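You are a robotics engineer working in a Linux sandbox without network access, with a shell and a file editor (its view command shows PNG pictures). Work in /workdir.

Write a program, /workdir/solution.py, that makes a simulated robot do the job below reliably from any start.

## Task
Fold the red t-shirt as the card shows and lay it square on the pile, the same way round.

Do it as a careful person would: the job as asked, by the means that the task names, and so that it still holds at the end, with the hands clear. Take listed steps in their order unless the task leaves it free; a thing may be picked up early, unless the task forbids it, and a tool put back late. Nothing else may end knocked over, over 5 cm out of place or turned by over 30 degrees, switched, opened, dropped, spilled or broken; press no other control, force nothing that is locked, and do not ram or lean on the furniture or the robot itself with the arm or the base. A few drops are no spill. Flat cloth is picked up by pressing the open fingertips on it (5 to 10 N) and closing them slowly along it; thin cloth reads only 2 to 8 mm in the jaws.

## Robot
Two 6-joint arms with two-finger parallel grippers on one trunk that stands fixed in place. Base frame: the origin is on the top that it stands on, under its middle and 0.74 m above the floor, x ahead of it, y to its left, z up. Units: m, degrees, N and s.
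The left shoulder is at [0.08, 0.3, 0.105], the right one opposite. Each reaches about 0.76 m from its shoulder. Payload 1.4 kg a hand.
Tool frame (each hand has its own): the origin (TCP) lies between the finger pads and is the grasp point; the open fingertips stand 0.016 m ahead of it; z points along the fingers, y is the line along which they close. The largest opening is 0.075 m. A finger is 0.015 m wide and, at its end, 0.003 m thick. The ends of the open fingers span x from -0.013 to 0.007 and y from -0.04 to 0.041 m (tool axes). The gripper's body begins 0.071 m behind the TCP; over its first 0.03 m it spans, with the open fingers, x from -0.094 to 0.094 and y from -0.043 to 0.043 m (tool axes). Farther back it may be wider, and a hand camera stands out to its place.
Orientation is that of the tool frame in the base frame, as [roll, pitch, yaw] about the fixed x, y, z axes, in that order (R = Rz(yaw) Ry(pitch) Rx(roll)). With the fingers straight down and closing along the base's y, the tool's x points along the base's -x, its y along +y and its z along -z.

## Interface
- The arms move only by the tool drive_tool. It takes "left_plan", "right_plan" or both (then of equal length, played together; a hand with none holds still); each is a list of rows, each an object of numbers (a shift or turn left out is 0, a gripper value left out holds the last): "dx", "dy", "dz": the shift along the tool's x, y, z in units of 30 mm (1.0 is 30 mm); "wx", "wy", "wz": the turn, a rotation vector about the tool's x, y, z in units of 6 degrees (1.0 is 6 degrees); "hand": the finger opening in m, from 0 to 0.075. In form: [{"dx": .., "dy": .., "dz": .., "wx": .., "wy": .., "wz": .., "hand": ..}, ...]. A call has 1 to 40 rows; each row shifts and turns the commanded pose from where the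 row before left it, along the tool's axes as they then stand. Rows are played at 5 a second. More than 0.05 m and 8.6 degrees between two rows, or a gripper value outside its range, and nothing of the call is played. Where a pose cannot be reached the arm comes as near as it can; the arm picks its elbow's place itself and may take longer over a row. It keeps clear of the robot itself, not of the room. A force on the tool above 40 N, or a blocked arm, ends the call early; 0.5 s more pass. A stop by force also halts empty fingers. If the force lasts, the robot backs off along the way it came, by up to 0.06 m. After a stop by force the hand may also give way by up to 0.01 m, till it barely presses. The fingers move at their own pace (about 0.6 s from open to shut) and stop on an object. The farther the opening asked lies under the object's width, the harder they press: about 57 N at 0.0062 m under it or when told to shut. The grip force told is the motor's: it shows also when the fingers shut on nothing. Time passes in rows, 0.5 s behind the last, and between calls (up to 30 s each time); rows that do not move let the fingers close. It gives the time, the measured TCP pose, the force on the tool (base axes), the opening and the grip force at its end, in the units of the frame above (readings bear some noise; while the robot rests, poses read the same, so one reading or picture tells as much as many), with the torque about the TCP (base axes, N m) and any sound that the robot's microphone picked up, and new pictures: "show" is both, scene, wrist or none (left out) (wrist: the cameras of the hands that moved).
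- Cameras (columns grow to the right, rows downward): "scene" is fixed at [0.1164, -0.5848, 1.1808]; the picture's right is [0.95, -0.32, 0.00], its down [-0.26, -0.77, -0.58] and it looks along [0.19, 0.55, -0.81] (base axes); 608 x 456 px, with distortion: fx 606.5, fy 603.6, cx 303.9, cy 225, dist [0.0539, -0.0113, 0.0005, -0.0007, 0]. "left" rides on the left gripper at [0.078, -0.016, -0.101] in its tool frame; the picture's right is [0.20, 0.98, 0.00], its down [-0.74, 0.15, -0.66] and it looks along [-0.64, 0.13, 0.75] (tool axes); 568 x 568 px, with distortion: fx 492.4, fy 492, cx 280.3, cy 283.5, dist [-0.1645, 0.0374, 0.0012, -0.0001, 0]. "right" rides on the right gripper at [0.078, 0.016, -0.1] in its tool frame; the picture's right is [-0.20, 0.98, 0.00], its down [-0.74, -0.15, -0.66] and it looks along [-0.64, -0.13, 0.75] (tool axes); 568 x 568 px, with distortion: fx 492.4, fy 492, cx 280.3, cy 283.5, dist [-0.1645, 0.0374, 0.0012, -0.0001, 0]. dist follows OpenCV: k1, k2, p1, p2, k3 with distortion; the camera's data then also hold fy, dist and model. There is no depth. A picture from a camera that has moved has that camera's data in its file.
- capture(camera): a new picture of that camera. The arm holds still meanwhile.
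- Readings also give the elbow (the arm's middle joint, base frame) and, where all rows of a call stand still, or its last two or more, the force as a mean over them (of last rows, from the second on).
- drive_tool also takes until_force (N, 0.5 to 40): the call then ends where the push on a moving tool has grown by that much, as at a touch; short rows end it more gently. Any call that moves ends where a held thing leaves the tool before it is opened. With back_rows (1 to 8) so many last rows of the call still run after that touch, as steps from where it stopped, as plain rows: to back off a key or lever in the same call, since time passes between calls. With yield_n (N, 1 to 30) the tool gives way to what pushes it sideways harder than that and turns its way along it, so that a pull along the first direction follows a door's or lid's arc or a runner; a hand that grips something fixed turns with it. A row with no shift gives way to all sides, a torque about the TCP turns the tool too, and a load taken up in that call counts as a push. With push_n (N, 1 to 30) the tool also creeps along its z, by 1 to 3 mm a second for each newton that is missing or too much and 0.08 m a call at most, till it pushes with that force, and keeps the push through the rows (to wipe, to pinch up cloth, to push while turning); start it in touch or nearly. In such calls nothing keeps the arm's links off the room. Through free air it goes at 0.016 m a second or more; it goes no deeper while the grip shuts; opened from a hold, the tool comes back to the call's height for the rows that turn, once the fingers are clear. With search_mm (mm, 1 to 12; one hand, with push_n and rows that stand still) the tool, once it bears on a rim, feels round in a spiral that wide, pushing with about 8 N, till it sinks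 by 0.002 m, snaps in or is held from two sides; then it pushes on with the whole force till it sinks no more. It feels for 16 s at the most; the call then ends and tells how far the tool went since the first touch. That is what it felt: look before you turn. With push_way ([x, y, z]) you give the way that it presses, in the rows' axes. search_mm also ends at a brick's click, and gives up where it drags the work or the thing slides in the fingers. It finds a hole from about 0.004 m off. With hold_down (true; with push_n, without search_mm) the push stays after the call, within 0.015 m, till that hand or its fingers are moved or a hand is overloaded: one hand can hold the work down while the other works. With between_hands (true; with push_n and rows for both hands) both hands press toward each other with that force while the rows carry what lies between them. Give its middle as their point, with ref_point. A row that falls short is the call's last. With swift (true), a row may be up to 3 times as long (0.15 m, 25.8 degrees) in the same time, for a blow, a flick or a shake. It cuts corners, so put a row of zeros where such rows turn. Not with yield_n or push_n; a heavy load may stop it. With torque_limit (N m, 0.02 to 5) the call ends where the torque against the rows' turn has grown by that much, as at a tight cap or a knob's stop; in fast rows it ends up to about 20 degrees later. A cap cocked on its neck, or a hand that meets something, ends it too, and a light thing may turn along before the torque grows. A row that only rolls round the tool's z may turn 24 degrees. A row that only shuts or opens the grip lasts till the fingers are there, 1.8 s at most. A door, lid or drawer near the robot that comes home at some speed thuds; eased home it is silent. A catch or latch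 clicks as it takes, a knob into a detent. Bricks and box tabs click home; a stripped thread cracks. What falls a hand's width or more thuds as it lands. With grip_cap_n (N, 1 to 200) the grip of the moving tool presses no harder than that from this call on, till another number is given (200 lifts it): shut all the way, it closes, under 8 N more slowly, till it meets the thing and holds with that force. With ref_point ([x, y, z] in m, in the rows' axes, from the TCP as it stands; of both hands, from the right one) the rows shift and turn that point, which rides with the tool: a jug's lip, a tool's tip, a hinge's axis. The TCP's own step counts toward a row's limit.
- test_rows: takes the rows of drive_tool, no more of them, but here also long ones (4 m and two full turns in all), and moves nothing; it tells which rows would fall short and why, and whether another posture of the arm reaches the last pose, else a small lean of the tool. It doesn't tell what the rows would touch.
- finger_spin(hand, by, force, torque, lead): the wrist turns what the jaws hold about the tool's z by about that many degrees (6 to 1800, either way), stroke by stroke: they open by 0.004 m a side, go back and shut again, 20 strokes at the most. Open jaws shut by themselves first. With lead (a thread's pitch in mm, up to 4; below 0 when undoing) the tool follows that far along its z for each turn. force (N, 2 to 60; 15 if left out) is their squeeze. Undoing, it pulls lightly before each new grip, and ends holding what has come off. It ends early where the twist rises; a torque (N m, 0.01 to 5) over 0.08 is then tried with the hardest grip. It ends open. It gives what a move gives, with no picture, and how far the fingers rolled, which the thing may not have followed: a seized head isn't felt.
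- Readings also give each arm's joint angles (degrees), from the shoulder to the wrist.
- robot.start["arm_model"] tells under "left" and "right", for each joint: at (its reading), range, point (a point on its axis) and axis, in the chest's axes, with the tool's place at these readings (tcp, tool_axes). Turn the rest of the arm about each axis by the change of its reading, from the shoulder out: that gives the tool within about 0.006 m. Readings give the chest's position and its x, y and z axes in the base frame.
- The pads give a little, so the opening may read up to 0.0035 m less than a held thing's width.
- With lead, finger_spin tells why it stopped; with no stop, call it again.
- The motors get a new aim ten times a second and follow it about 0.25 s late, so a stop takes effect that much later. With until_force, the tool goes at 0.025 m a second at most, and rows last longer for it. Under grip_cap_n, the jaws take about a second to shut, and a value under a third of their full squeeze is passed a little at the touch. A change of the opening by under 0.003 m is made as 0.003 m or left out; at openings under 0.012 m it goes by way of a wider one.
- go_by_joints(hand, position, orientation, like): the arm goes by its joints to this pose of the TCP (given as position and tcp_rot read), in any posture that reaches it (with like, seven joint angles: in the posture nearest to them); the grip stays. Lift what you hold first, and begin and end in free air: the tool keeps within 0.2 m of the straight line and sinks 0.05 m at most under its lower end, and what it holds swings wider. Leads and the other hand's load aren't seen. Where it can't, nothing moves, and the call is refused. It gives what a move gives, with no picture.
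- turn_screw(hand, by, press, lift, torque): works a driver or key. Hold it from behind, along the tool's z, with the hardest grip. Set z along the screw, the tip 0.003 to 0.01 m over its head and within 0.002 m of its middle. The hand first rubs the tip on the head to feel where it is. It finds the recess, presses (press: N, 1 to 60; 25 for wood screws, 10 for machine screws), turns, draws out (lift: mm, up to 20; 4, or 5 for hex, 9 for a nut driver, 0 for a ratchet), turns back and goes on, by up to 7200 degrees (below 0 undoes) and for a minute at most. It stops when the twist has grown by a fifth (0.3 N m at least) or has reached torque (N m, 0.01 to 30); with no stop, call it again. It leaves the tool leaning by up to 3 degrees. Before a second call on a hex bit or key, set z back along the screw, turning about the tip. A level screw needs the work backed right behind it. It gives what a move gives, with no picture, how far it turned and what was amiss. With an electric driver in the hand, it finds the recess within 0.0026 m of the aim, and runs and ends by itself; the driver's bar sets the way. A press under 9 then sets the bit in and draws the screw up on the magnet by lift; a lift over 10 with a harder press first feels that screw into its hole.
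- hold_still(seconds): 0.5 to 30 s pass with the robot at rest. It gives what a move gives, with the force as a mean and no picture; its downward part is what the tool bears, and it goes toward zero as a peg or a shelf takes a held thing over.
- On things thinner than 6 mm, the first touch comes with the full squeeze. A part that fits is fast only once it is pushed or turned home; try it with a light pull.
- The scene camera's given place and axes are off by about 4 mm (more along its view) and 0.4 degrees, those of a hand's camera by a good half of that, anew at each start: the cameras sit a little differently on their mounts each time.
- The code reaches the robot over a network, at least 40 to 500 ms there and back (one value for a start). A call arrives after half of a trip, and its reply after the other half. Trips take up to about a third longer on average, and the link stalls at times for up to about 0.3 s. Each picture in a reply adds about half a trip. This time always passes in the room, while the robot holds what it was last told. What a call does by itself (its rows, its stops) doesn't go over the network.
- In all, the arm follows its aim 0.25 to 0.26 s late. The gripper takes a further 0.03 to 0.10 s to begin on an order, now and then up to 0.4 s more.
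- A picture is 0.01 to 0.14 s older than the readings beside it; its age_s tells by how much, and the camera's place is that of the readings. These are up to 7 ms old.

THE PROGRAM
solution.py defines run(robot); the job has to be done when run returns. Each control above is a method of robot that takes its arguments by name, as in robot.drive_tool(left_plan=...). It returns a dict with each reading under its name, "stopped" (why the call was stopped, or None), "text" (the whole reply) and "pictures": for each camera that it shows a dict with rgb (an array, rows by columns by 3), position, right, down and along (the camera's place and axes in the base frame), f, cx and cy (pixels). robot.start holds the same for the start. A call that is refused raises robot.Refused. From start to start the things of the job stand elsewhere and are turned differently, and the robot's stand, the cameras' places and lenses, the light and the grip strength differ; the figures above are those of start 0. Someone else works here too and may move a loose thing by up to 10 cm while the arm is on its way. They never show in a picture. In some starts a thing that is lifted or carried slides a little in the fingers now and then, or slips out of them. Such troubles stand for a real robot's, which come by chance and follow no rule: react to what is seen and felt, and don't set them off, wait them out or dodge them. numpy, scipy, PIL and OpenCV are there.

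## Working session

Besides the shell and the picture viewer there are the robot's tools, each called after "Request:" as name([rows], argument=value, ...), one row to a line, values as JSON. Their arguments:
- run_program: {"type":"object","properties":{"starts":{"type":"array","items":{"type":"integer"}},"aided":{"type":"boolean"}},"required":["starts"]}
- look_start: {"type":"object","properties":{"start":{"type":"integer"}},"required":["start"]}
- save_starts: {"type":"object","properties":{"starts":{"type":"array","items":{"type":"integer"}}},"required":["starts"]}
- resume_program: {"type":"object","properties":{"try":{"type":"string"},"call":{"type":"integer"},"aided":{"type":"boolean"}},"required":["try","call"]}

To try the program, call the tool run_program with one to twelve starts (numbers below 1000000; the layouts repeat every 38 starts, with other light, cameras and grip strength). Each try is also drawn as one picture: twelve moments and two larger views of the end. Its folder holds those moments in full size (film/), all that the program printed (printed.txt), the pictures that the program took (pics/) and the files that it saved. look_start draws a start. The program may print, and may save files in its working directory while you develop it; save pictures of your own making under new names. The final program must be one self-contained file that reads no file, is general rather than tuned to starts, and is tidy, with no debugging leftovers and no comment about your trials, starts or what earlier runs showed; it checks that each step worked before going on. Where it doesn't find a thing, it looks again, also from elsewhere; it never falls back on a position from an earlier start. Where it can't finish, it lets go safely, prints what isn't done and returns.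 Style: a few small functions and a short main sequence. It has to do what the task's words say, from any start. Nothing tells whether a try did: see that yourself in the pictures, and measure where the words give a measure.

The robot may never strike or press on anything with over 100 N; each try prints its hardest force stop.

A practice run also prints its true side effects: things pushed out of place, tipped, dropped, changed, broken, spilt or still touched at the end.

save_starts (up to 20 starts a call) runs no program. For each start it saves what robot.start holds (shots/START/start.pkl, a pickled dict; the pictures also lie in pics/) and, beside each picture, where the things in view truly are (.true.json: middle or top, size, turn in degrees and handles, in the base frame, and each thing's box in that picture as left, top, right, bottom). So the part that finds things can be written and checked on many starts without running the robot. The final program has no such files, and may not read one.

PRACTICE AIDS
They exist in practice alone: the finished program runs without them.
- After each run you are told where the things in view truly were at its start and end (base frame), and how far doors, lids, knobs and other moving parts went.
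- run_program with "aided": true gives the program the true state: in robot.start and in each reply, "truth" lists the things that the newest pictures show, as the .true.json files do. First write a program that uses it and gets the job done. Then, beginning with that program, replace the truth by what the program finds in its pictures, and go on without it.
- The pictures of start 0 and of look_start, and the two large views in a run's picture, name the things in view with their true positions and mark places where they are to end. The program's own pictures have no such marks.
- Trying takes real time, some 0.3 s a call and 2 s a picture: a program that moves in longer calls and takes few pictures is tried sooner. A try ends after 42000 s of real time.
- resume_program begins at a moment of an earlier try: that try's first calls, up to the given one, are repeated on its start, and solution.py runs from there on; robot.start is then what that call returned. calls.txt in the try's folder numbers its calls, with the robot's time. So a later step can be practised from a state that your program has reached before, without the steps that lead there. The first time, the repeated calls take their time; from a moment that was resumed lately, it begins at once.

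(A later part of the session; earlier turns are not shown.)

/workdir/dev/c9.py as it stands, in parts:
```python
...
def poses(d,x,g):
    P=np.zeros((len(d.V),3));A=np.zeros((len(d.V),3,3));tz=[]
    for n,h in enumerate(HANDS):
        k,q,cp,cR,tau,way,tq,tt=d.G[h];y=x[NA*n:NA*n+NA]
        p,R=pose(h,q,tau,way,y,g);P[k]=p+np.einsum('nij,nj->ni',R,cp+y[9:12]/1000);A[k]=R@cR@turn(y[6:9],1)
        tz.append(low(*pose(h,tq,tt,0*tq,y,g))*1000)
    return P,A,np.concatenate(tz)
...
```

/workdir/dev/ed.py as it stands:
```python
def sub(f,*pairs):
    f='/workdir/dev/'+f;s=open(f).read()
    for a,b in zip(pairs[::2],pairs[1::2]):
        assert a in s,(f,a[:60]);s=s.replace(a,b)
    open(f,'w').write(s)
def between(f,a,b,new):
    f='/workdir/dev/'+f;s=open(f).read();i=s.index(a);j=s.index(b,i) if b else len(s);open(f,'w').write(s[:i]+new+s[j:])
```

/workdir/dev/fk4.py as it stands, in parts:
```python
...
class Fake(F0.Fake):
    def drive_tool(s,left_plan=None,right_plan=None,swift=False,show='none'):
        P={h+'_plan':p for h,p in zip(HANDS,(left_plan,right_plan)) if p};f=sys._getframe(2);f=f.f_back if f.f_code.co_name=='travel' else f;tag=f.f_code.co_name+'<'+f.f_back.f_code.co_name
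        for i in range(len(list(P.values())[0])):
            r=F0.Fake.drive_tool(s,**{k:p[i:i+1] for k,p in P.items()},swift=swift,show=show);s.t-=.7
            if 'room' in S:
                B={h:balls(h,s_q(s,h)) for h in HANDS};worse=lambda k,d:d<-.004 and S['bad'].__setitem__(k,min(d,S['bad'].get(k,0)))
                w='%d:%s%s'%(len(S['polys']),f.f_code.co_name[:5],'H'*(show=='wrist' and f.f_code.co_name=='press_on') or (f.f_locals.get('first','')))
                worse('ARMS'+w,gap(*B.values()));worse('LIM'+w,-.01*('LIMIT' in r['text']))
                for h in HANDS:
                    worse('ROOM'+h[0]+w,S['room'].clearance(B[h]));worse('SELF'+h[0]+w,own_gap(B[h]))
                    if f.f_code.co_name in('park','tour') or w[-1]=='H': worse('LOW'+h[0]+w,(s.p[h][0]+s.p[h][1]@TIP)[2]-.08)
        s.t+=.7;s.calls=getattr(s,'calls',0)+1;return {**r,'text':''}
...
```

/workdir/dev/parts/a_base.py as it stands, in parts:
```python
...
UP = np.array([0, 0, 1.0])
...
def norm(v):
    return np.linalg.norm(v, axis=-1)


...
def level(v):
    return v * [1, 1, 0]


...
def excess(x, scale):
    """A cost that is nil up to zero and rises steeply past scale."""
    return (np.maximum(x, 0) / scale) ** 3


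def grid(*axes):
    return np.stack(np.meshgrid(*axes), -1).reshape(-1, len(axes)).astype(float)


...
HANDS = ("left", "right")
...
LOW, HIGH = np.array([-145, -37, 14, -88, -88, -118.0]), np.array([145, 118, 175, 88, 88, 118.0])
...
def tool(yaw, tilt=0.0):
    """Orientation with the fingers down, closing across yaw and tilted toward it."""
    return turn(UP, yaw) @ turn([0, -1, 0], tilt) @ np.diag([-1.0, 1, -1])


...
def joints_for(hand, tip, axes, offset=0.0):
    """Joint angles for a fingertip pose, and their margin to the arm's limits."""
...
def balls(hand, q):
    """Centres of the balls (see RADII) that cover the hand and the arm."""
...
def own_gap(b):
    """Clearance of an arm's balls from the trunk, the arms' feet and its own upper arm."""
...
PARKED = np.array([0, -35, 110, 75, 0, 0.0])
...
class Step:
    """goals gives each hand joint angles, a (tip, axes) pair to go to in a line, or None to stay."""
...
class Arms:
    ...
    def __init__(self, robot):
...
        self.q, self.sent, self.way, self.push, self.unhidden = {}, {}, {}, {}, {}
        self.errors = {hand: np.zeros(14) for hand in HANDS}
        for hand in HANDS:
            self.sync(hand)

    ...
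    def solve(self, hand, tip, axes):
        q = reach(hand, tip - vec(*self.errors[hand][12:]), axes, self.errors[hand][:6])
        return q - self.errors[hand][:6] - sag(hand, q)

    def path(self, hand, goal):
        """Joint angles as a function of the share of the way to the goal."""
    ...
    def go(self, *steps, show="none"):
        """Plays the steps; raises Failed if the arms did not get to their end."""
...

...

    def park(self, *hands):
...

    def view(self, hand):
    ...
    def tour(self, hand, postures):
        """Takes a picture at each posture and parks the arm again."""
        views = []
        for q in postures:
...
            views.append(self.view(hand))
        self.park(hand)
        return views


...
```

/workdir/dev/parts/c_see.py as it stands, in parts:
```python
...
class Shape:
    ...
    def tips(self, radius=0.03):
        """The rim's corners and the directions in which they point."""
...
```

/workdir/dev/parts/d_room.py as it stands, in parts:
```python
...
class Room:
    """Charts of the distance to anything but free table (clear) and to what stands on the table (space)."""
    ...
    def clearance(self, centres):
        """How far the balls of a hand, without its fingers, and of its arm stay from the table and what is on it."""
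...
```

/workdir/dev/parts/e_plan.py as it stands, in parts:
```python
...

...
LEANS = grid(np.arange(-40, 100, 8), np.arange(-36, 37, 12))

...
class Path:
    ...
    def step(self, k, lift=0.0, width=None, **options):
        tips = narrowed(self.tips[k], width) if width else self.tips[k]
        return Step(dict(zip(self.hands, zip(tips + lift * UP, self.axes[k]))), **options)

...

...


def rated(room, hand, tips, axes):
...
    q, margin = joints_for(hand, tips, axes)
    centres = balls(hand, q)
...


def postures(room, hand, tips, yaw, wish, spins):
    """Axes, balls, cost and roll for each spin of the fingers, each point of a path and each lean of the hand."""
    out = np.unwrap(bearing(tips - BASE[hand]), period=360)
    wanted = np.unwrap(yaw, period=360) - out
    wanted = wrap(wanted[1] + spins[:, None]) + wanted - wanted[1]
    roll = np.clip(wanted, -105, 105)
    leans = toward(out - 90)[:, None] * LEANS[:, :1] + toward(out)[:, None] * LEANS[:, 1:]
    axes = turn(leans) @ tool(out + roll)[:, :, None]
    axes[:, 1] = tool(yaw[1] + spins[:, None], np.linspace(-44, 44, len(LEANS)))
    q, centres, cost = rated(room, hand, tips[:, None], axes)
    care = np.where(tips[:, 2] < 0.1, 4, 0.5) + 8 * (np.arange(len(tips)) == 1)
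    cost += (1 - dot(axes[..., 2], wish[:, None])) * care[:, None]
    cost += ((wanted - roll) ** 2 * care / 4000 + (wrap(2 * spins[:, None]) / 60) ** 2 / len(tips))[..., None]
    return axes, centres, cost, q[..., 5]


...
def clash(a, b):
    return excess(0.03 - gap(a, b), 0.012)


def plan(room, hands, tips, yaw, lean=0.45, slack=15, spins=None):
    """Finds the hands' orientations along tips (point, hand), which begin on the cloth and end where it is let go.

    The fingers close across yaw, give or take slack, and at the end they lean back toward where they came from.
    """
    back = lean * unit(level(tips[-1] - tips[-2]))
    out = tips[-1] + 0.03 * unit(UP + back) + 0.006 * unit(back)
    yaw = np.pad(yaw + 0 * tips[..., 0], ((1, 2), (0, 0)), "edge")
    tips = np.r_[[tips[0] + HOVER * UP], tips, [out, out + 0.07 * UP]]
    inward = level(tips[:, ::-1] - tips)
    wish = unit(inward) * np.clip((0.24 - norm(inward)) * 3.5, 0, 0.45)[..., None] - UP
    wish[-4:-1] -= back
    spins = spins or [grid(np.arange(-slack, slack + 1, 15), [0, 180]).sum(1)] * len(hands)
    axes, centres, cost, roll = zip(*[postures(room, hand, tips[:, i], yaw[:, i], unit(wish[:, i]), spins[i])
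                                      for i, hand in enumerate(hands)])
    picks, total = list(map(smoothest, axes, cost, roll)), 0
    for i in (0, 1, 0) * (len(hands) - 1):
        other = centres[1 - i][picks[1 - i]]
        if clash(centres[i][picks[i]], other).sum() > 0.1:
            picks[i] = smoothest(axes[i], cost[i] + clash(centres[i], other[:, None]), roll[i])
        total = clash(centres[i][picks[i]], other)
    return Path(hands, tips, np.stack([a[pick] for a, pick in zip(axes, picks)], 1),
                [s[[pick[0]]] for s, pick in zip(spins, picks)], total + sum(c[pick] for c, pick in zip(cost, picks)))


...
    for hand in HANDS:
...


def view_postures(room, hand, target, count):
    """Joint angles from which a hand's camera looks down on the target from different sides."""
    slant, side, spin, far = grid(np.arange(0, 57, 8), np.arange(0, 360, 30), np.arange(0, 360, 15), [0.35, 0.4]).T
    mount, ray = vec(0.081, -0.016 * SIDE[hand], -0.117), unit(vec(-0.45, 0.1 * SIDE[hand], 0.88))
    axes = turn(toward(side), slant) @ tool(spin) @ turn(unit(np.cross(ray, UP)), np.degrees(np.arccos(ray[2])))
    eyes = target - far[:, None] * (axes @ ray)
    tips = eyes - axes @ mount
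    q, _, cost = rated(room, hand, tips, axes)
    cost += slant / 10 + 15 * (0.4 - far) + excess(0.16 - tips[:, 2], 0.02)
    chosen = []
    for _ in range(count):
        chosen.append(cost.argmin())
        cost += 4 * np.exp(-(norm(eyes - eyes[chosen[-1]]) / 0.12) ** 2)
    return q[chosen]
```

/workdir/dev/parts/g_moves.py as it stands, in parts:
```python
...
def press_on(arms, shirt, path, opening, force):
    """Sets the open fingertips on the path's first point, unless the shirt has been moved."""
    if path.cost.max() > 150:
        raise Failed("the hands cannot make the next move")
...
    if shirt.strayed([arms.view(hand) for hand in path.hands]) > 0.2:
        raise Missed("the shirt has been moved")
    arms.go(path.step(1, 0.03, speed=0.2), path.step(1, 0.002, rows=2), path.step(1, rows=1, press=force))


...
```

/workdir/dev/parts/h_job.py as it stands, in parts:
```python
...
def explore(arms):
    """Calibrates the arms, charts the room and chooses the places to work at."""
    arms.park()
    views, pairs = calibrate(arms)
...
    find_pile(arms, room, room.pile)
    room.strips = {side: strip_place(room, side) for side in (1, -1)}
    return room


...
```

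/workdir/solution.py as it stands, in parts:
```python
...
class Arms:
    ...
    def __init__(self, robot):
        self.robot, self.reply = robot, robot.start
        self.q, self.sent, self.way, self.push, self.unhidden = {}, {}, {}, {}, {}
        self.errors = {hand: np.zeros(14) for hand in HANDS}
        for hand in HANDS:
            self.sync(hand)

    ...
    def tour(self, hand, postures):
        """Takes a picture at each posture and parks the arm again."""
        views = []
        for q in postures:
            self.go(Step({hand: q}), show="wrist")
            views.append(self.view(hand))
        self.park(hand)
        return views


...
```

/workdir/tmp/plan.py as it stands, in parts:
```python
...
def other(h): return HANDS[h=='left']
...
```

View /workdir/tmp/t.png

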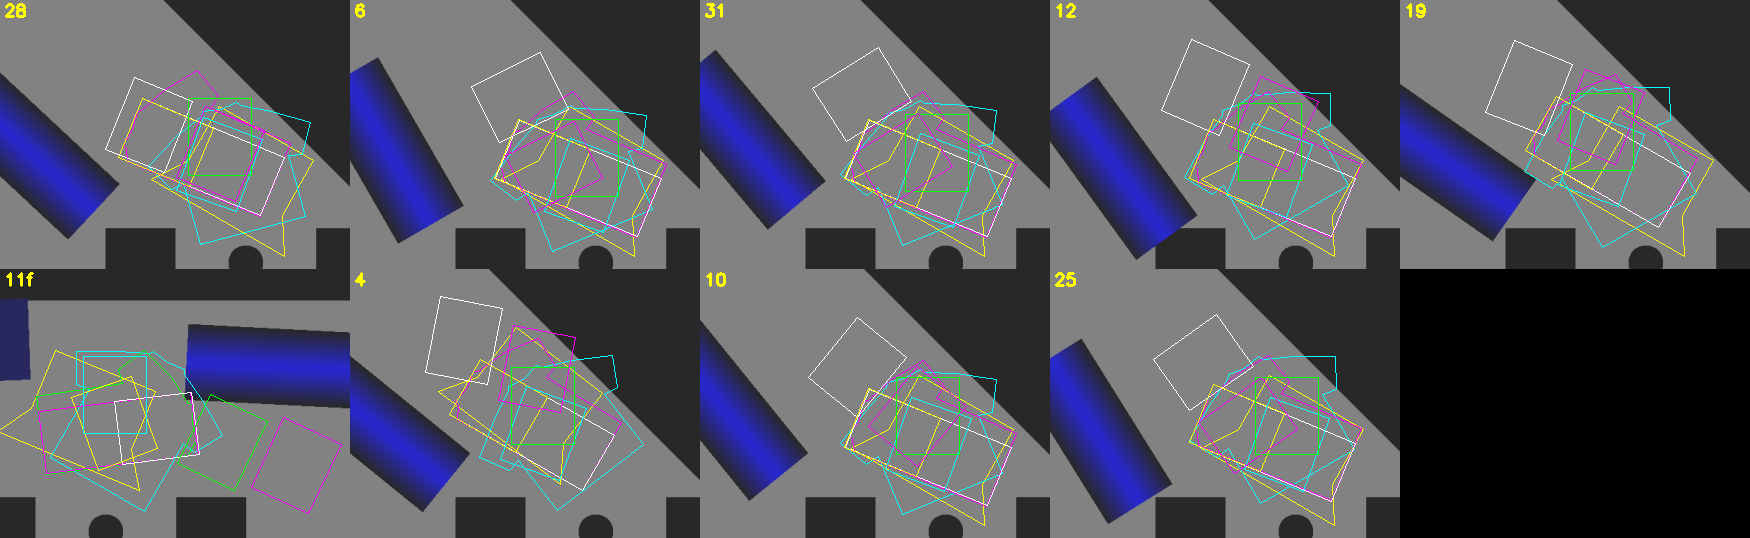

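```bash
cd /workdir/dev; python3 - <<'E'
from ed import *
sub('parts/e_plan.py','axes[:, :2] = tool(yaw[1] + spins[:, None], np.linspace(-44, 44, len(LEANS)))[:, None]','axes[:, 1] = tool(yaw[1] + spins[:, None], np.linspace(-44, 44, len(LEANS)))',
'[level(tips[0]) + HOVER * UP], tips, [out, out + 0.11 * UP]','[tips[0] + HOVER * UP], tips, [out, out + 0.07 * UP]','HOVER = 0.16\n','HOVER = 0.09\nDETOURS = grid([0.2, 0.5, 0.8], [0, -25, 25], [0, -20], [0, -20, 20], [0, -30], [0], [0])\n',
'excess(HOVER - tips[:, 2], 0.02)','excess(0.16 - tips[:, 2], 0.02)')
between('parts/e_plan.py','def rated(','def postures(','''def risk(room, centres):
    """Cost of an arm's balls being near the robot or the room."""
    return excess(0.03 - own_gap(centres), 0.012) + np.minimum(excess(0.025 - room.clearance(centres), 0.01), 60)


def rated(room, hand, tips, axes):
    """Joint angles, balls and cost of poses."""
    q, margin = joints_for(hand, tips, axes)
    centres = balls(hand, q)
    return q, centres, excess(12 - margin, 5) + risk(room, centres)


''')
sub('parts/e_plan.py','def view_postures(','''def detours(room, starts, goals):
    """For both hands, joint angles to pass on the way to their goals, so as to keep off the room and each other."""
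    vias, centres, cost, share = [], [], [], np.linspace(0, 1, 6)[1:, None]
    for hand in HANDS:
        start, goal = starts[hand], goals.get(hand, starts[hand])
        options = DETOURS if hand in goals else DETOURS[:1]
        via = np.clip(start + (goal - start) * options[:, :1] + options[:, 1:], LOW + 1, HIGH - 1)[:, None]
        centres.append(balls(hand, np.concatenate([start + (via - start) * share, via + (goal - via) * share], 1)))
        cost.append((risk(room, centres[-1]) + excess(0.12 - centres[-1][..., :2, 2].min(-1), 0.02)).sum(1)
                    + norm(options[:, 1:]) / 10 + np.abs(options[:, 0] - 0.5))
        vias.append(via[:, 0])
    left, right = [np.argsort(c)[:20] for c in cost]
    total = cost[0][left, None] + cost[1][right] + clash(centres[0][left, None], centres[1][right]).sum(-1)
    i, j = np.unravel_index(total.argmin(), total.shape)
    return {hand: via for hand, via in zip(HANDS, (vias[0][left[i]], vias[1][right[j]])) if hand in goals}


def view_postures(''')
sub('parts/a_base.py','''    def park(self, *hands):
        self.go(Step(dict.fromkeys(hands or HANDS, PARKED), opening=0.075))
''','''    def travel(self, goals, opening=None, show="none"):
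        """Goes to joint angles, round the things of the room once that is known."""
        vias = [detours(self.room, self.q, goals)] if self.room else []
        self.go(*[Step(stage, opening) for stage in vias + [goals]], show=show)

    def park(self, *hands):
        self.travel(dict.fromkeys(hands or HANDS, PARKED), 0.075)
''','self.go(Step({hand: q}), show="wrist")','self.travel({hand: q}, show="wrist")','self.robot, self.reply = robot, robot.start','self.robot, self.reply, self.room = robot, robot.start, None')
sub('parts/g_moves.py','arms.go(Step({hand: arms.solve(hand, *goal) for hand, goal in path.step(0).goals.items()}, opening), show="wrist")','arms.travel({hand: arms.solve(hand, *goal) for hand, goal in path.step(0).goals.items()}, opening, show="wrist")')
sub('parts/h_job.py','    room = Room(views, pairs)','    room = arms.room = Room(views, pairs)')
sub('fk4.py',"f=sys._getframe(2);","f=sys._getframe(2);f=f.f_back if f.f_code.co_name=='travel' else f;","'H'*(show=='wrist' and f.f_code.co_name=='press_on'))","'H'*(show=='wrist' and f.f_code.co_name=='press_on') or (f.f_locals.get('first','')))","[2]-.09)","[2]-.08)")
E
bash all4.sh "1 5 14 15 16 30 32 36 34f" "28 6 31 12 19 11f 4 10 25"
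```

```text
== 1 13 8 L0.41 8 7 1 17 0 2 0 2 dir 90 0.00 | SELFr0:carry6 -12 | SELFl5:carry2 -13
== 5 7 14 L0.41 15 13 1 21 0 2 0 0 dir 90 -0.00 | ROOMl0:carry6 -20 | SELFl0:carry6 -10 | ROOMl7:press -10 | ROOMl7:pinch -10
== 14 8 9 L0.41 6 5 1 11 0 2 0 0 dir 90 0.00
== 15 8 10 L0.41 6 5 1 12 0 2 0 2 dir 90 -0.00 | ROOMl0:carry6 -33
== 16 5 9 L0.41 5 5 1 11 0 2 0 0 dir 90 -0.00
== 30 10 9 L0.41 8 7 1 18 0 2 0 1 dir 90 -0.00
== 32 9 8 L0.41 5 5 1 11 0 2 0 3 dir 90 -0.00
== 36 6 10 L0.41 5 5 1 11 0 2 0 0 dir 90 -0.00
== 34f 4 7 L0.41 4 1 7 0 1 0 2 dir -90 0.00
== 28 11 8 L0.36 5 4 1 14 0 3 0 0 dir 90 -0.00 | SELFr0:carry6 -12 | ROOMl7:press -6 | ROOMl7:pinch -6
== 6 11 9 L0.36 4 4 1 16 0 2 0 0 dir 90 0.00 | SELFr0:carry6 -13 | SELFl5:press -4 | SELFl5:pinch -4
== 31 11 9 L0.36 6 6 1 29 0 2 0 0 dir 90 -0.00 | SELFr0:carry6 -12 | SELFl5:press -16 | SELFl5:pinch -16 | SELFl5:carry2 -7
== 12 12 7 L0.36 6 6 1 32 0 3 0 0 dir 90 -0.02 | SELFr0:carry6 -13 | SELFl5:press -17 | SELFl5:pinch -17 | SELFl5:carry2 -9 | ROOMl7:press -16 | ROOMl7:pinch -16
== 19 11 8 L0.41 6 6 1 22 0 4 0 0 dir 90 0.00 | SELFr0:carry6 -13 | ROOMr5:press -11 | ROOMr5:pinch -11 | ROOMl7:press -5 | ROOMl7:pinch -5
== 11f 2 7 L0.41 3 1 7 0 1 0 0 dir 90 0.03
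== 4 6 12 L0.41 5 5 1 15 0 3 0 1 dir 90 -0.04
== 10 12 8 L0.36 4 4 1 14 0 3 0 0 dir 90 -0.00 | SELFr0:carry6 -12 | ROOMl7:press -16 | ROOMl7:pinch -16
== 25 12 9 L0.36 4 3 1 27 0 2 0 0 dir 90 0.00 | SELFr0:carry6 -12 | SELFl5:press -16 | SELFl5:pinch -16 | SELFl5:carry2 -11
```

View /workdir/tmp/t.png

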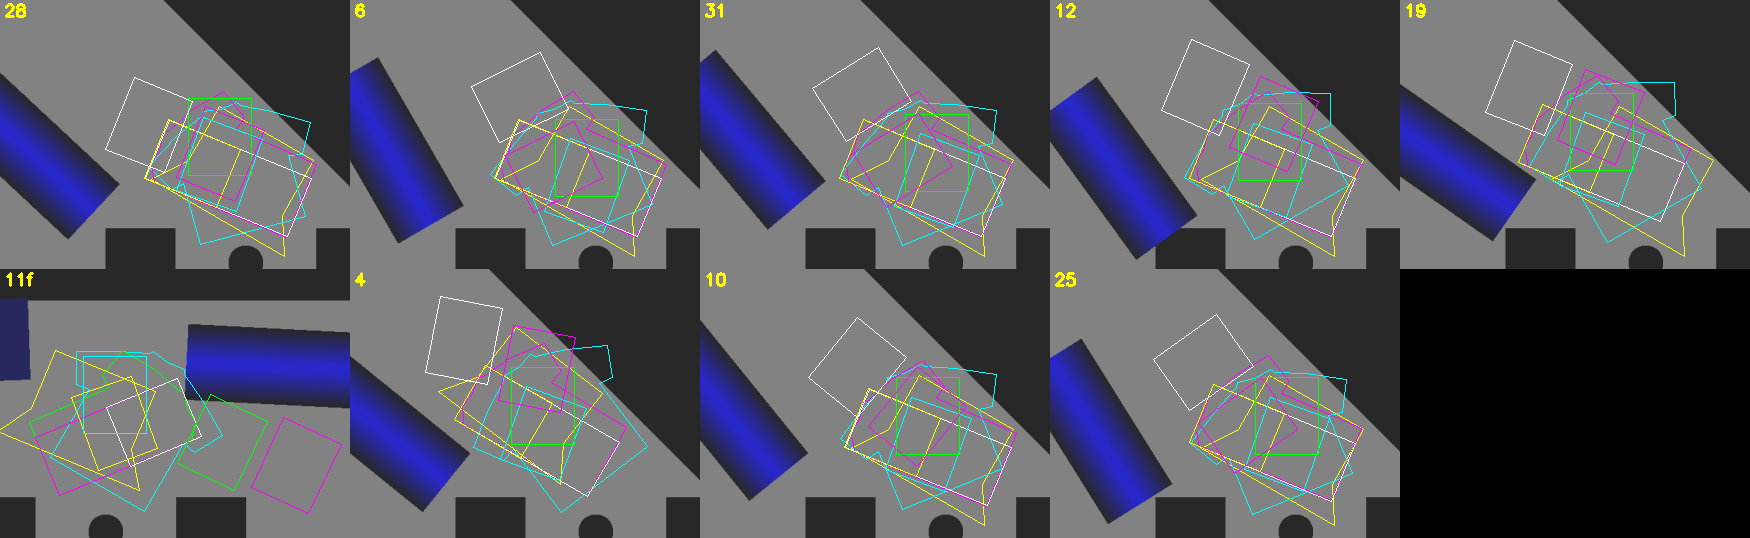

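```bash
cd /workdir/dev; wc -l parts/*.py harness.py; cat parts/a_base.py
```

```text
  359 parts/a_base.py
  122 parts/b_cal.py
  147 parts/c_see.py
   95 parts/d_room.py
  171 parts/e_plan.py
  230 parts/f_shirt.py
  160 parts/g_moves.py
  214 parts/h_job.py
   39 harness.py
 1537 total
"""Fold the red t-shirt as the card shows and lay it square on the pile, the same way round.

Units are metres and degrees. A pose on the table is (x, y, angle). A shirt's frame has its origin in the middle
of the neck line and its x axis from the hem to the collar; a folded shirt's origin is its middle.
"""
from contextlib import contextmanager, suppress
from dataclasses import dataclass

import cv2
import numpy as np
from scipy import ndimage
from scipy.spatial import cKDTree
from scipy.spatial.transform import Rotation

UP = np.array([0, 0, 1.0])
ATTEMPTS = 3


class Failed(Exception):
    """A step did not leave the shirt as it should."""


class Missed(Failed):
    """A step did not get hold of the shirt, which still lies as it did."""


# ---------------------------------------------------------------------------------------------------- geometry

def vec(x, y=0.0, z=0.0):
    return np.array([x, y, z], float)


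def dot(a, b):
    return (a * b).sum(-1)


def norm(v):
    return np.linalg.norm(v, axis=-1)


def unit(v):
    return v / np.maximum(norm(v), 1e-9)[..., None]


def level(v):
    return v * [1, 1, 0]


def wrap(angle):
    return (angle + 180) % 360 - 180


def toward(angle):
    a = np.radians(angle)
    return np.stack([np.cos(a), np.sin(a), np.zeros_like(a)], -1)


def bearing(v):
    return np.degrees(np.arctan2(v[..., 1], v[..., 0]))


def turn(axis, angle=1.0):
    v = np.asarray(axis) * np.radians(angle)[..., None]
    return Rotation.from_rotvec(v.reshape(-1, 3)).as_matrix().reshape(v.shape[:-1] + (3, 3))


def put(pose, points):
    """Points given in the frame of a pose (or of many poses), in the base frame."""
    p = np.asarray(points, float)
    g = np.reshape(pose, np.shape(pose)[:-1] + (1,) * (p.ndim - 1) + (3,))
    c, s = np.cos(np.radians(g[..., 2])), np.sin(np.radians(g[..., 2]))
    x, y = g[..., 0] + c * p[..., 0] - s * p[..., 1], g[..., 1] + s * p[..., 0] + c * p[..., 1]
    return np.stack([x, y, 0 * x + (p[..., 2] if p.shape[-1] == 3 else 0)], -1)


def local(pose, points):
    """Points of the base frame, in the frame of a pose."""
    return put((0, 0, -pose[2]), points[..., :2] - pose[:2])


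def shifted(pose, x, y=0.0, angle=0.0):
    return np.r_[put(pose, (x, y))[:2], wrap(pose[2] + angle)]


def off_line(p, a, b):
    """Distance of p from the segment ab."""
    d = b - a
    return norm(p - a - d * np.clip(dot(p - a, d) / (dot(d, d) + 1e-9), 0, 1)[..., None])


def excess(x, scale):
    """A cost that is nil up to zero and rises steeply past scale."""
    return (np.maximum(x, 0) / scale) ** 3


def grid(*axes):
    return np.stack(np.meshgrid(*axes), -1).reshape(-1, len(axes)).astype(float)


# -------------------------------------------------------------------------------------------------- kinematics

HANDS = ("left", "right")
SIDE = {"left": 1, "right": -1}
BASE = {hand: vec(0.06, 0.3 * SIDE[hand], 0.105) for hand in HANDS}
UPPER_ARM, FOREARM, CRANK = 0.264, 0.2522, 13.76
LOW, HIGH = np.array([-145, -37, 14, -88, -88, -118.0]), np.array([145, 118, 175, 88, 88, 118.0])
TIP = vec(-0.003, 0, 0.016)
HAND_BALLS = np.array([(0, y, -0.016, 0.015) for y in (-0.025, 0.025)]
                      + [(-0.007, y, -0.056, 0.025) for y in (-0.025, 0.025)]
                      + [(x, y, -0.101, 0.02) for x in (-0.075, -0.027, 0.023, 0.081) for y in (-0.025, 0.025)]
                      + [(0.085, 0, -0.121, 0.03), (-0.041, 0, -0.141, 0.035), (-0.041, 0, -0.181, 0.035)])
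RADII = np.array([0.02, 0.02, 0.027, 0.027] + [0.02] * 4 + [0.016] * 4 + [0.025, 0.033, 0.037]
                 + [0.04, 0.035, 0.05, 0.042, 0.04, 0.04, 0.042, 0.056, 0.04, 0.04, 0.042, 0.055, 0.045])


def tool(yaw, tilt=0.0):
    """Orientation with the fingers down, closing across yaw and tilted toward it."""
    return turn(UP, yaw) @ turn([0, -1, 0], tilt) @ np.diag([-1.0, 1, -1])


def chain(hand, q):
    """Fingertip place, tool axes, and (shoulder, elbow, forearm end, wrist, wrist axis, elbow axis)."""
    out, across = toward(q[..., 0]), toward(q[..., 0] + 90)
    _, lift, bend, pitch, swing, roll = np.moveaxis(np.radians(q), -1, 0)[..., None]

    def link(angle):
        return np.sin(angle) * out + np.cos(angle) * UP

    slope = lift + bend + pitch
    shoulder = BASE[hand] + 0.02 * out
    elbow = shoulder + UPPER_ARM * link(lift)
    end = elbow + FOREARM * link(lift + bend - np.radians(CRANK))
    wrist, normal = end + 0.075 * link(slope), link(slope + np.pi / 2)
    z = np.cos(swing) * link(slope) + np.sin(swing) * across
    x = np.cos(roll) * normal + np.sin(roll) * np.cross(z, normal)
    axes = np.stack([x, np.cross(z, x), z], -1)
    return wrist + 0.181 * z + 0.041 * x, axes, (shoulder, elbow, end, wrist, normal, across)


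def joints_for(hand, tip, axes, offset=0.0):
    """Joint angles for a fingertip pose, and their margin to the arm's limits."""
    x, z = axes[..., 0], axes[..., 2]
    wrist = tip - 0.181 * z - 0.041 * x - BASE[hand]
    out, across = toward(bearing(wrist)), toward(bearing(wrist) + 90)
    slope = (np.arctan2(dot(z, out), z[..., 2]) + 0.4 * np.pi) % (2 * np.pi) - 0.4 * np.pi
    normal = np.cos(slope)[..., None] * out - np.sin(slope)[..., None] * UP
    u, v = dot(wrist, out) - 0.02 - 0.075 * np.sin(slope), wrist[..., 2] - 0.075 * np.cos(slope)
    knee = np.arccos(np.clip((u * u + v * v - UPPER_ARM ** 2 - FOREARM ** 2) / (2 * UPPER_ARM * FOREARM), -1, 1))
    lift = np.arctan2(u, v) - np.arctan2(FOREARM * np.sin(knee), UPPER_ARM + FOREARM * np.cos(knee))
    bend = knee + np.radians(CRANK)
    swing = np.arcsin(np.clip(dot(z, across), -1, 1))
    roll = np.arctan2(dot(np.cross(normal, x), z), dot(normal, x))
    q = np.degrees(np.stack([np.radians(bearing(wrist)), lift, bend, slope - lift - bend, swing, roll], -1))
    margin = np.minimum(q - offset - LOW, HIGH - q + offset).min(-1)
    return q, np.minimum(margin, (UPPER_ARM + FOREARM - np.hypot(u, v)) * 500)


def reach(hand, tip, axes, offset=0.0):
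    """Joint angles for a pose, with the tool tilted no more than the arm needs."""
    tilts = np.array(sorted(np.arange(-40, 125.0), key=abs))
    q, margin = joints_for(hand, tip, turn(unit(np.cross(tip - BASE[hand], UP)), tilts) @ axes, offset)
    return q[np.argmax(np.minimum(margin, 4))]


def balls(hand, q):
    """Centres of the balls (see RADII) that cover the hand and the arm."""
    tip, axes, (shoulder, elbow, end, wrist, normal, _) = chain(hand, q)
    arm = ([wrist - 0.065 * normal, wrist - 0.05 * normal + (end - wrist) * 2 / 3]
           + [end + (elbow - end) * f for f in np.linspace(0, 1, 6)]
           + [shoulder + (elbow - shoulder) * f for f in (0.75, 0.5, 0.25, 0)] + [BASE[hand] - 0.06 * UP + 0 * tip])
    held = tip[..., None, :] + HAND_BALLS[:, :3] @ np.swapaxes(axes, -1, -2)
    return np.concatenate([held, np.stack(arm, -2)], -2).astype(np.float32)


def gap(a, b):
    """Clearance between the balls of the two arms."""
    a, b = a[..., :26, :], b[..., :26, :]
    square = dot(a, a)[..., None] + dot(b, b)[..., None, :] - 2 * a @ np.swapaxes(b, -1, -2)
    return (np.sqrt(np.abs(square)) - RADII[:26, None] - RADII[:26]).min((-1, -2))


def own_gap(b):
    """Clearance of an arm's balls from the trunk, the arms' feet and its own upper arm."""
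    x, y, z = b[..., 0], np.abs(b[..., 1]), b[..., 2]
    trunk = np.minimum(np.hypot(x, y) - 0.016, np.sqrt(x * x + y * y + (z - 0.02) ** 2) - 0.066) - RADII
    feet = np.sqrt((x - 0.06) ** 2 + (y - np.clip(y, 0.23, 0.37)) ** 2 + z * z) - 0.056 - RADII
    arm = norm(b[..., :15, None, :] - b[..., None, -5:, :]) - RADII[:15, None] - RADII[-5:]
    return np.min([trunk.min(-1), feet[..., :15].min(-1), arm.min((-1, -2))], 0)


def levers(hand, q, back=0.0):
    """Each joint's lever for a downward force at the fingertips, or a little back from them."""
    tip, axes, (shoulder, elbow, end, wrist, normal, across) = chain(hand, q)
    pivots = ((shoulder, UP), (shoulder, across), (elbow, across), (end, across), (wrist, -normal), (wrist, axes[:, 2]))
    point = tip + (wrist + 0.06 * axes[:, 2] - tip) * back
    return np.array([dot(np.cross(point - origin, -UP), axis) for origin, axis in pivots])


def sag(hand, q):
    """How far the joints give under the hand's weight, unseen by their motors."""
    return levers(hand, q, 1.0) * [0, 1.8 * np.sin(np.radians(q[0])) ** 2, 0, 3.6, 10.8, 0]


def posed(hand, q, errors):
    """True fingertip pose at the read joint angles q."""
    tip, axes, _ = chain(hand, q + errors[:6] + sag(hand, q))
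    return tip + vec(*errors[12:]), axes


# ------------------------------------------------------------------------------------------------------ motion

FRICTION = np.array([0.4, 0.9, 0.6, 0.6, 0.55, 0.45])
PLAY = np.array([0.14, 0.03, 0.03, 0.05, 0.07, 0.11])
STIFFNESS = np.array([80, 80, 80, 30, 10, 10.0])
PARKED = np.array([0, -35, 110, 75, 0, 0.0])


@dataclass
class Step:
    """goals gives each hand joint angles, a (tip, axes) pair to go to in a line, or None to stay."""
    goals: dict
    opening: float = None
    speed: float = 0.25
    spin: float = 80
    rows: int = 0
    press: float = 0


class Arms:
    """Drives both arms to true poses, making up for the joints' friction, give and calibration errors."""

    def __init__(self, robot):
        self.robot, self.reply, self.room = robot, robot.start, None
        self.q, self.sent, self.way, self.push, self.unhidden = {}, {}, {}, {}, {}
        self.errors = {hand: np.zeros(14) for hand in HANDS}
        for hand in HANDS:
            self.sync(hand)

    def read(self, hand):
        side = SIDE[hand]
        angles = np.delete(self.reply[hand + "_joint angles"], 2) - [0, 0, 0, 0, 90, 0]
        return angles * [-side, 1, 1, 1, side, -side]

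    def sync(self, hand):
        self.q[hand], self.way[hand], self.push[hand] = self.read(hand), np.zeros(6), 0.0
        self.sent[hand] = chain(hand, self.q[hand])[:2]

    def angles(self, hand):
        return self.read(hand) - PLAY * self.way[hand]

    def pose(self, hand):
        return posed(hand, self.angles(hand), self.errors[hand])

    def span(self):
        return norm(self.pose("left")[0] - self.pose("right")[0])

    def holds(self, hand):
        return 0.001 < self.reply[hand + "_opening"] and self.reply[hand + "_grasp_force"] > 5

    def solve(self, hand, tip, axes):
        q = reach(hand, tip - vec(*self.errors[hand][12:]), axes, self.errors[hand][:6])
        return q - self.errors[hand][:6] - sag(hand, q)

    def path(self, hand, goal):
        """Joint angles as a function of the share of the way to the goal."""
        q = self.q[hand]
        if not isinstance(goal, tuple):
            return lambda share: q + (np.clip(goal, LOW + 1, HIGH - 1) - q) * share
        tip, axes = posed(hand, q, self.errors[hand])
        end = posed(hand, self.solve(hand, *goal), self.errors[hand])[1]
        swing = Rotation.from_matrix(end @ axes.T).as_rotvec(degrees=True)
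        return lambda share: self.solve(hand, tip + (goal[0] - tip) * share, turn(swing, share) @ axes)

    def row(self, hand):
        """The drive_tool row that takes the hand's command to its present aim."""
        give = np.degrees(self.push[hand] * levers(hand, self.q[hand]) / STIFFNESS)
        tip, axes = self.sent[hand]
        new_tip, new_axes = self.sent[hand] = chain(hand, self.q[hand] + FRICTION * self.way[hand] + give)[:2]
        shift = axes.T @ (new_tip - new_axes @ TIP - tip) + TIP
        return np.r_[shift / 0.03, Rotation.from_matrix(axes.T @ new_axes).as_rotvec(degrees=True) / 6]

    def rows(self, step, hands):
        """Yields, row by row, what each hand is told during a step."""
        paths = {hand: self.path(hand, goal) for hand, goal in step.goals.items() if goal is not None}
        count = max([step.rows or rows_needed(hand, path, step) for hand, path in paths.items()], default=1)
        for i in range(count):
            for hand, path in paths.items():
                q = path((i + 1) / count)
                self.way[hand] = np.clip(self.way[hand] + (q - self.q[hand]) / 0.7, -1, 1)
                self.push[hand] += (step.press - self.push[hand]) / (count - i)
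                self.q[hand] = q
            told = {hand: dict(zip(("dx", "dy", "dz", "wx", "wy", "wz"), self.row(hand).tolist())) for hand in hands}
            if step.opening is not None and i == 0:
                for hand in step.goals:
                    told[hand]["hand"] = float(step.opening)
            yield told

    def go(self, *steps, show="none"):
        """Plays the steps; raises Failed if the arms did not get to their end."""
        hands = [hand for hand in HANDS if any(hand in step.goals for step in steps)]
        rows = [row for step in steps for row in self.rows(step, hands)]
        swift = any(too_long(row[hand]) for row in rows for hand in hands)
        for first in range(0, len(rows), 40):
            plans = {hand + "_plan": [row[hand] for row in rows[first:first + 40]] for hand in hands}
            try:
                self.reply = self.robot.drive_tool(**plans, swift=swift, show=show)
                trouble = self.reply["stopped"]
            except self.robot.Refused as refusal:
                trouble = str(refusal)
            if trouble or "out of reach" in self.reply["text"]:
                short = max(norm(chain(h, self.q[h])[0] - chain(h, self.read(h))[0]) for h in hands)
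                for hand in hands:
                    self.sync(hand)
                if trouble or short > 0.03:
                    raise Failed(trouble or "a pose was out of reach")
                return

    def travel(self, goals, opening=None, show="none"):
        """Goes to joint angles, round the things of the room once that is known."""
        vias = [detours(self.room, self.q, goals)] if self.room else []
        self.go(*[Step(stage, opening) for stage in vias + [goals]], show=show)

    def park(self, *hands):
        self.travel(dict.fromkeys(hands or HANDS, PARKED), 0.075)

    def view(self, hand):
        """The hand's newest picture with the camera's true place."""
        picture = self.reply["pictures"][hand]
        tip, axes = chain(hand, self.read(hand))[:2]
        camera = np.array([picture["right"], picture["down"], picture["along"]]).T
        return self.placed({**picture, "hand": hand, "q": self.angles(hand),
                            "mount": (axes.T @ (picture["position"] - tip), axes.T @ camera)})

    def placed(self, view):
        eye, axes = camera_pose(view, self.errors[view["hand"]])
        return {**view, "eye": eye, "axes": axes, "unhidden": self.unhidden.get(view["hand"])}

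    def tour(self, hand, postures):
        """Takes a picture at each posture and parks the arm again."""
        views = []
        for q in postures:
            self.travel({hand: q}, show="wrist")
            views.append(self.view(hand))
        self.park(hand)
        return views


def rows_needed(hand, path, step):
    tips, axes, _ = chain(hand, np.array([path(share) for share in np.linspace(0, 1, 7)]))
    turns = np.degrees(Rotation.from_matrix(np.swapaxes(axes[:-1], 1, 2) @ axes[1:]).magnitude())
    seconds = 6 * max(norm(np.diff(tips, axis=0)).max() / step.speed, turns.max() / step.spin)
    return max(1, int(np.ceil(5 * seconds - 1e-6)))


def too_long(row):
    """Whether a row needs drive_tool's swift mode."""
    return bool(norm([row["dx"], row["dy"], row["dz"]]) > 1.65 or norm([row["wx"], row["wy"], row["wz"]]) > 1.41)
```

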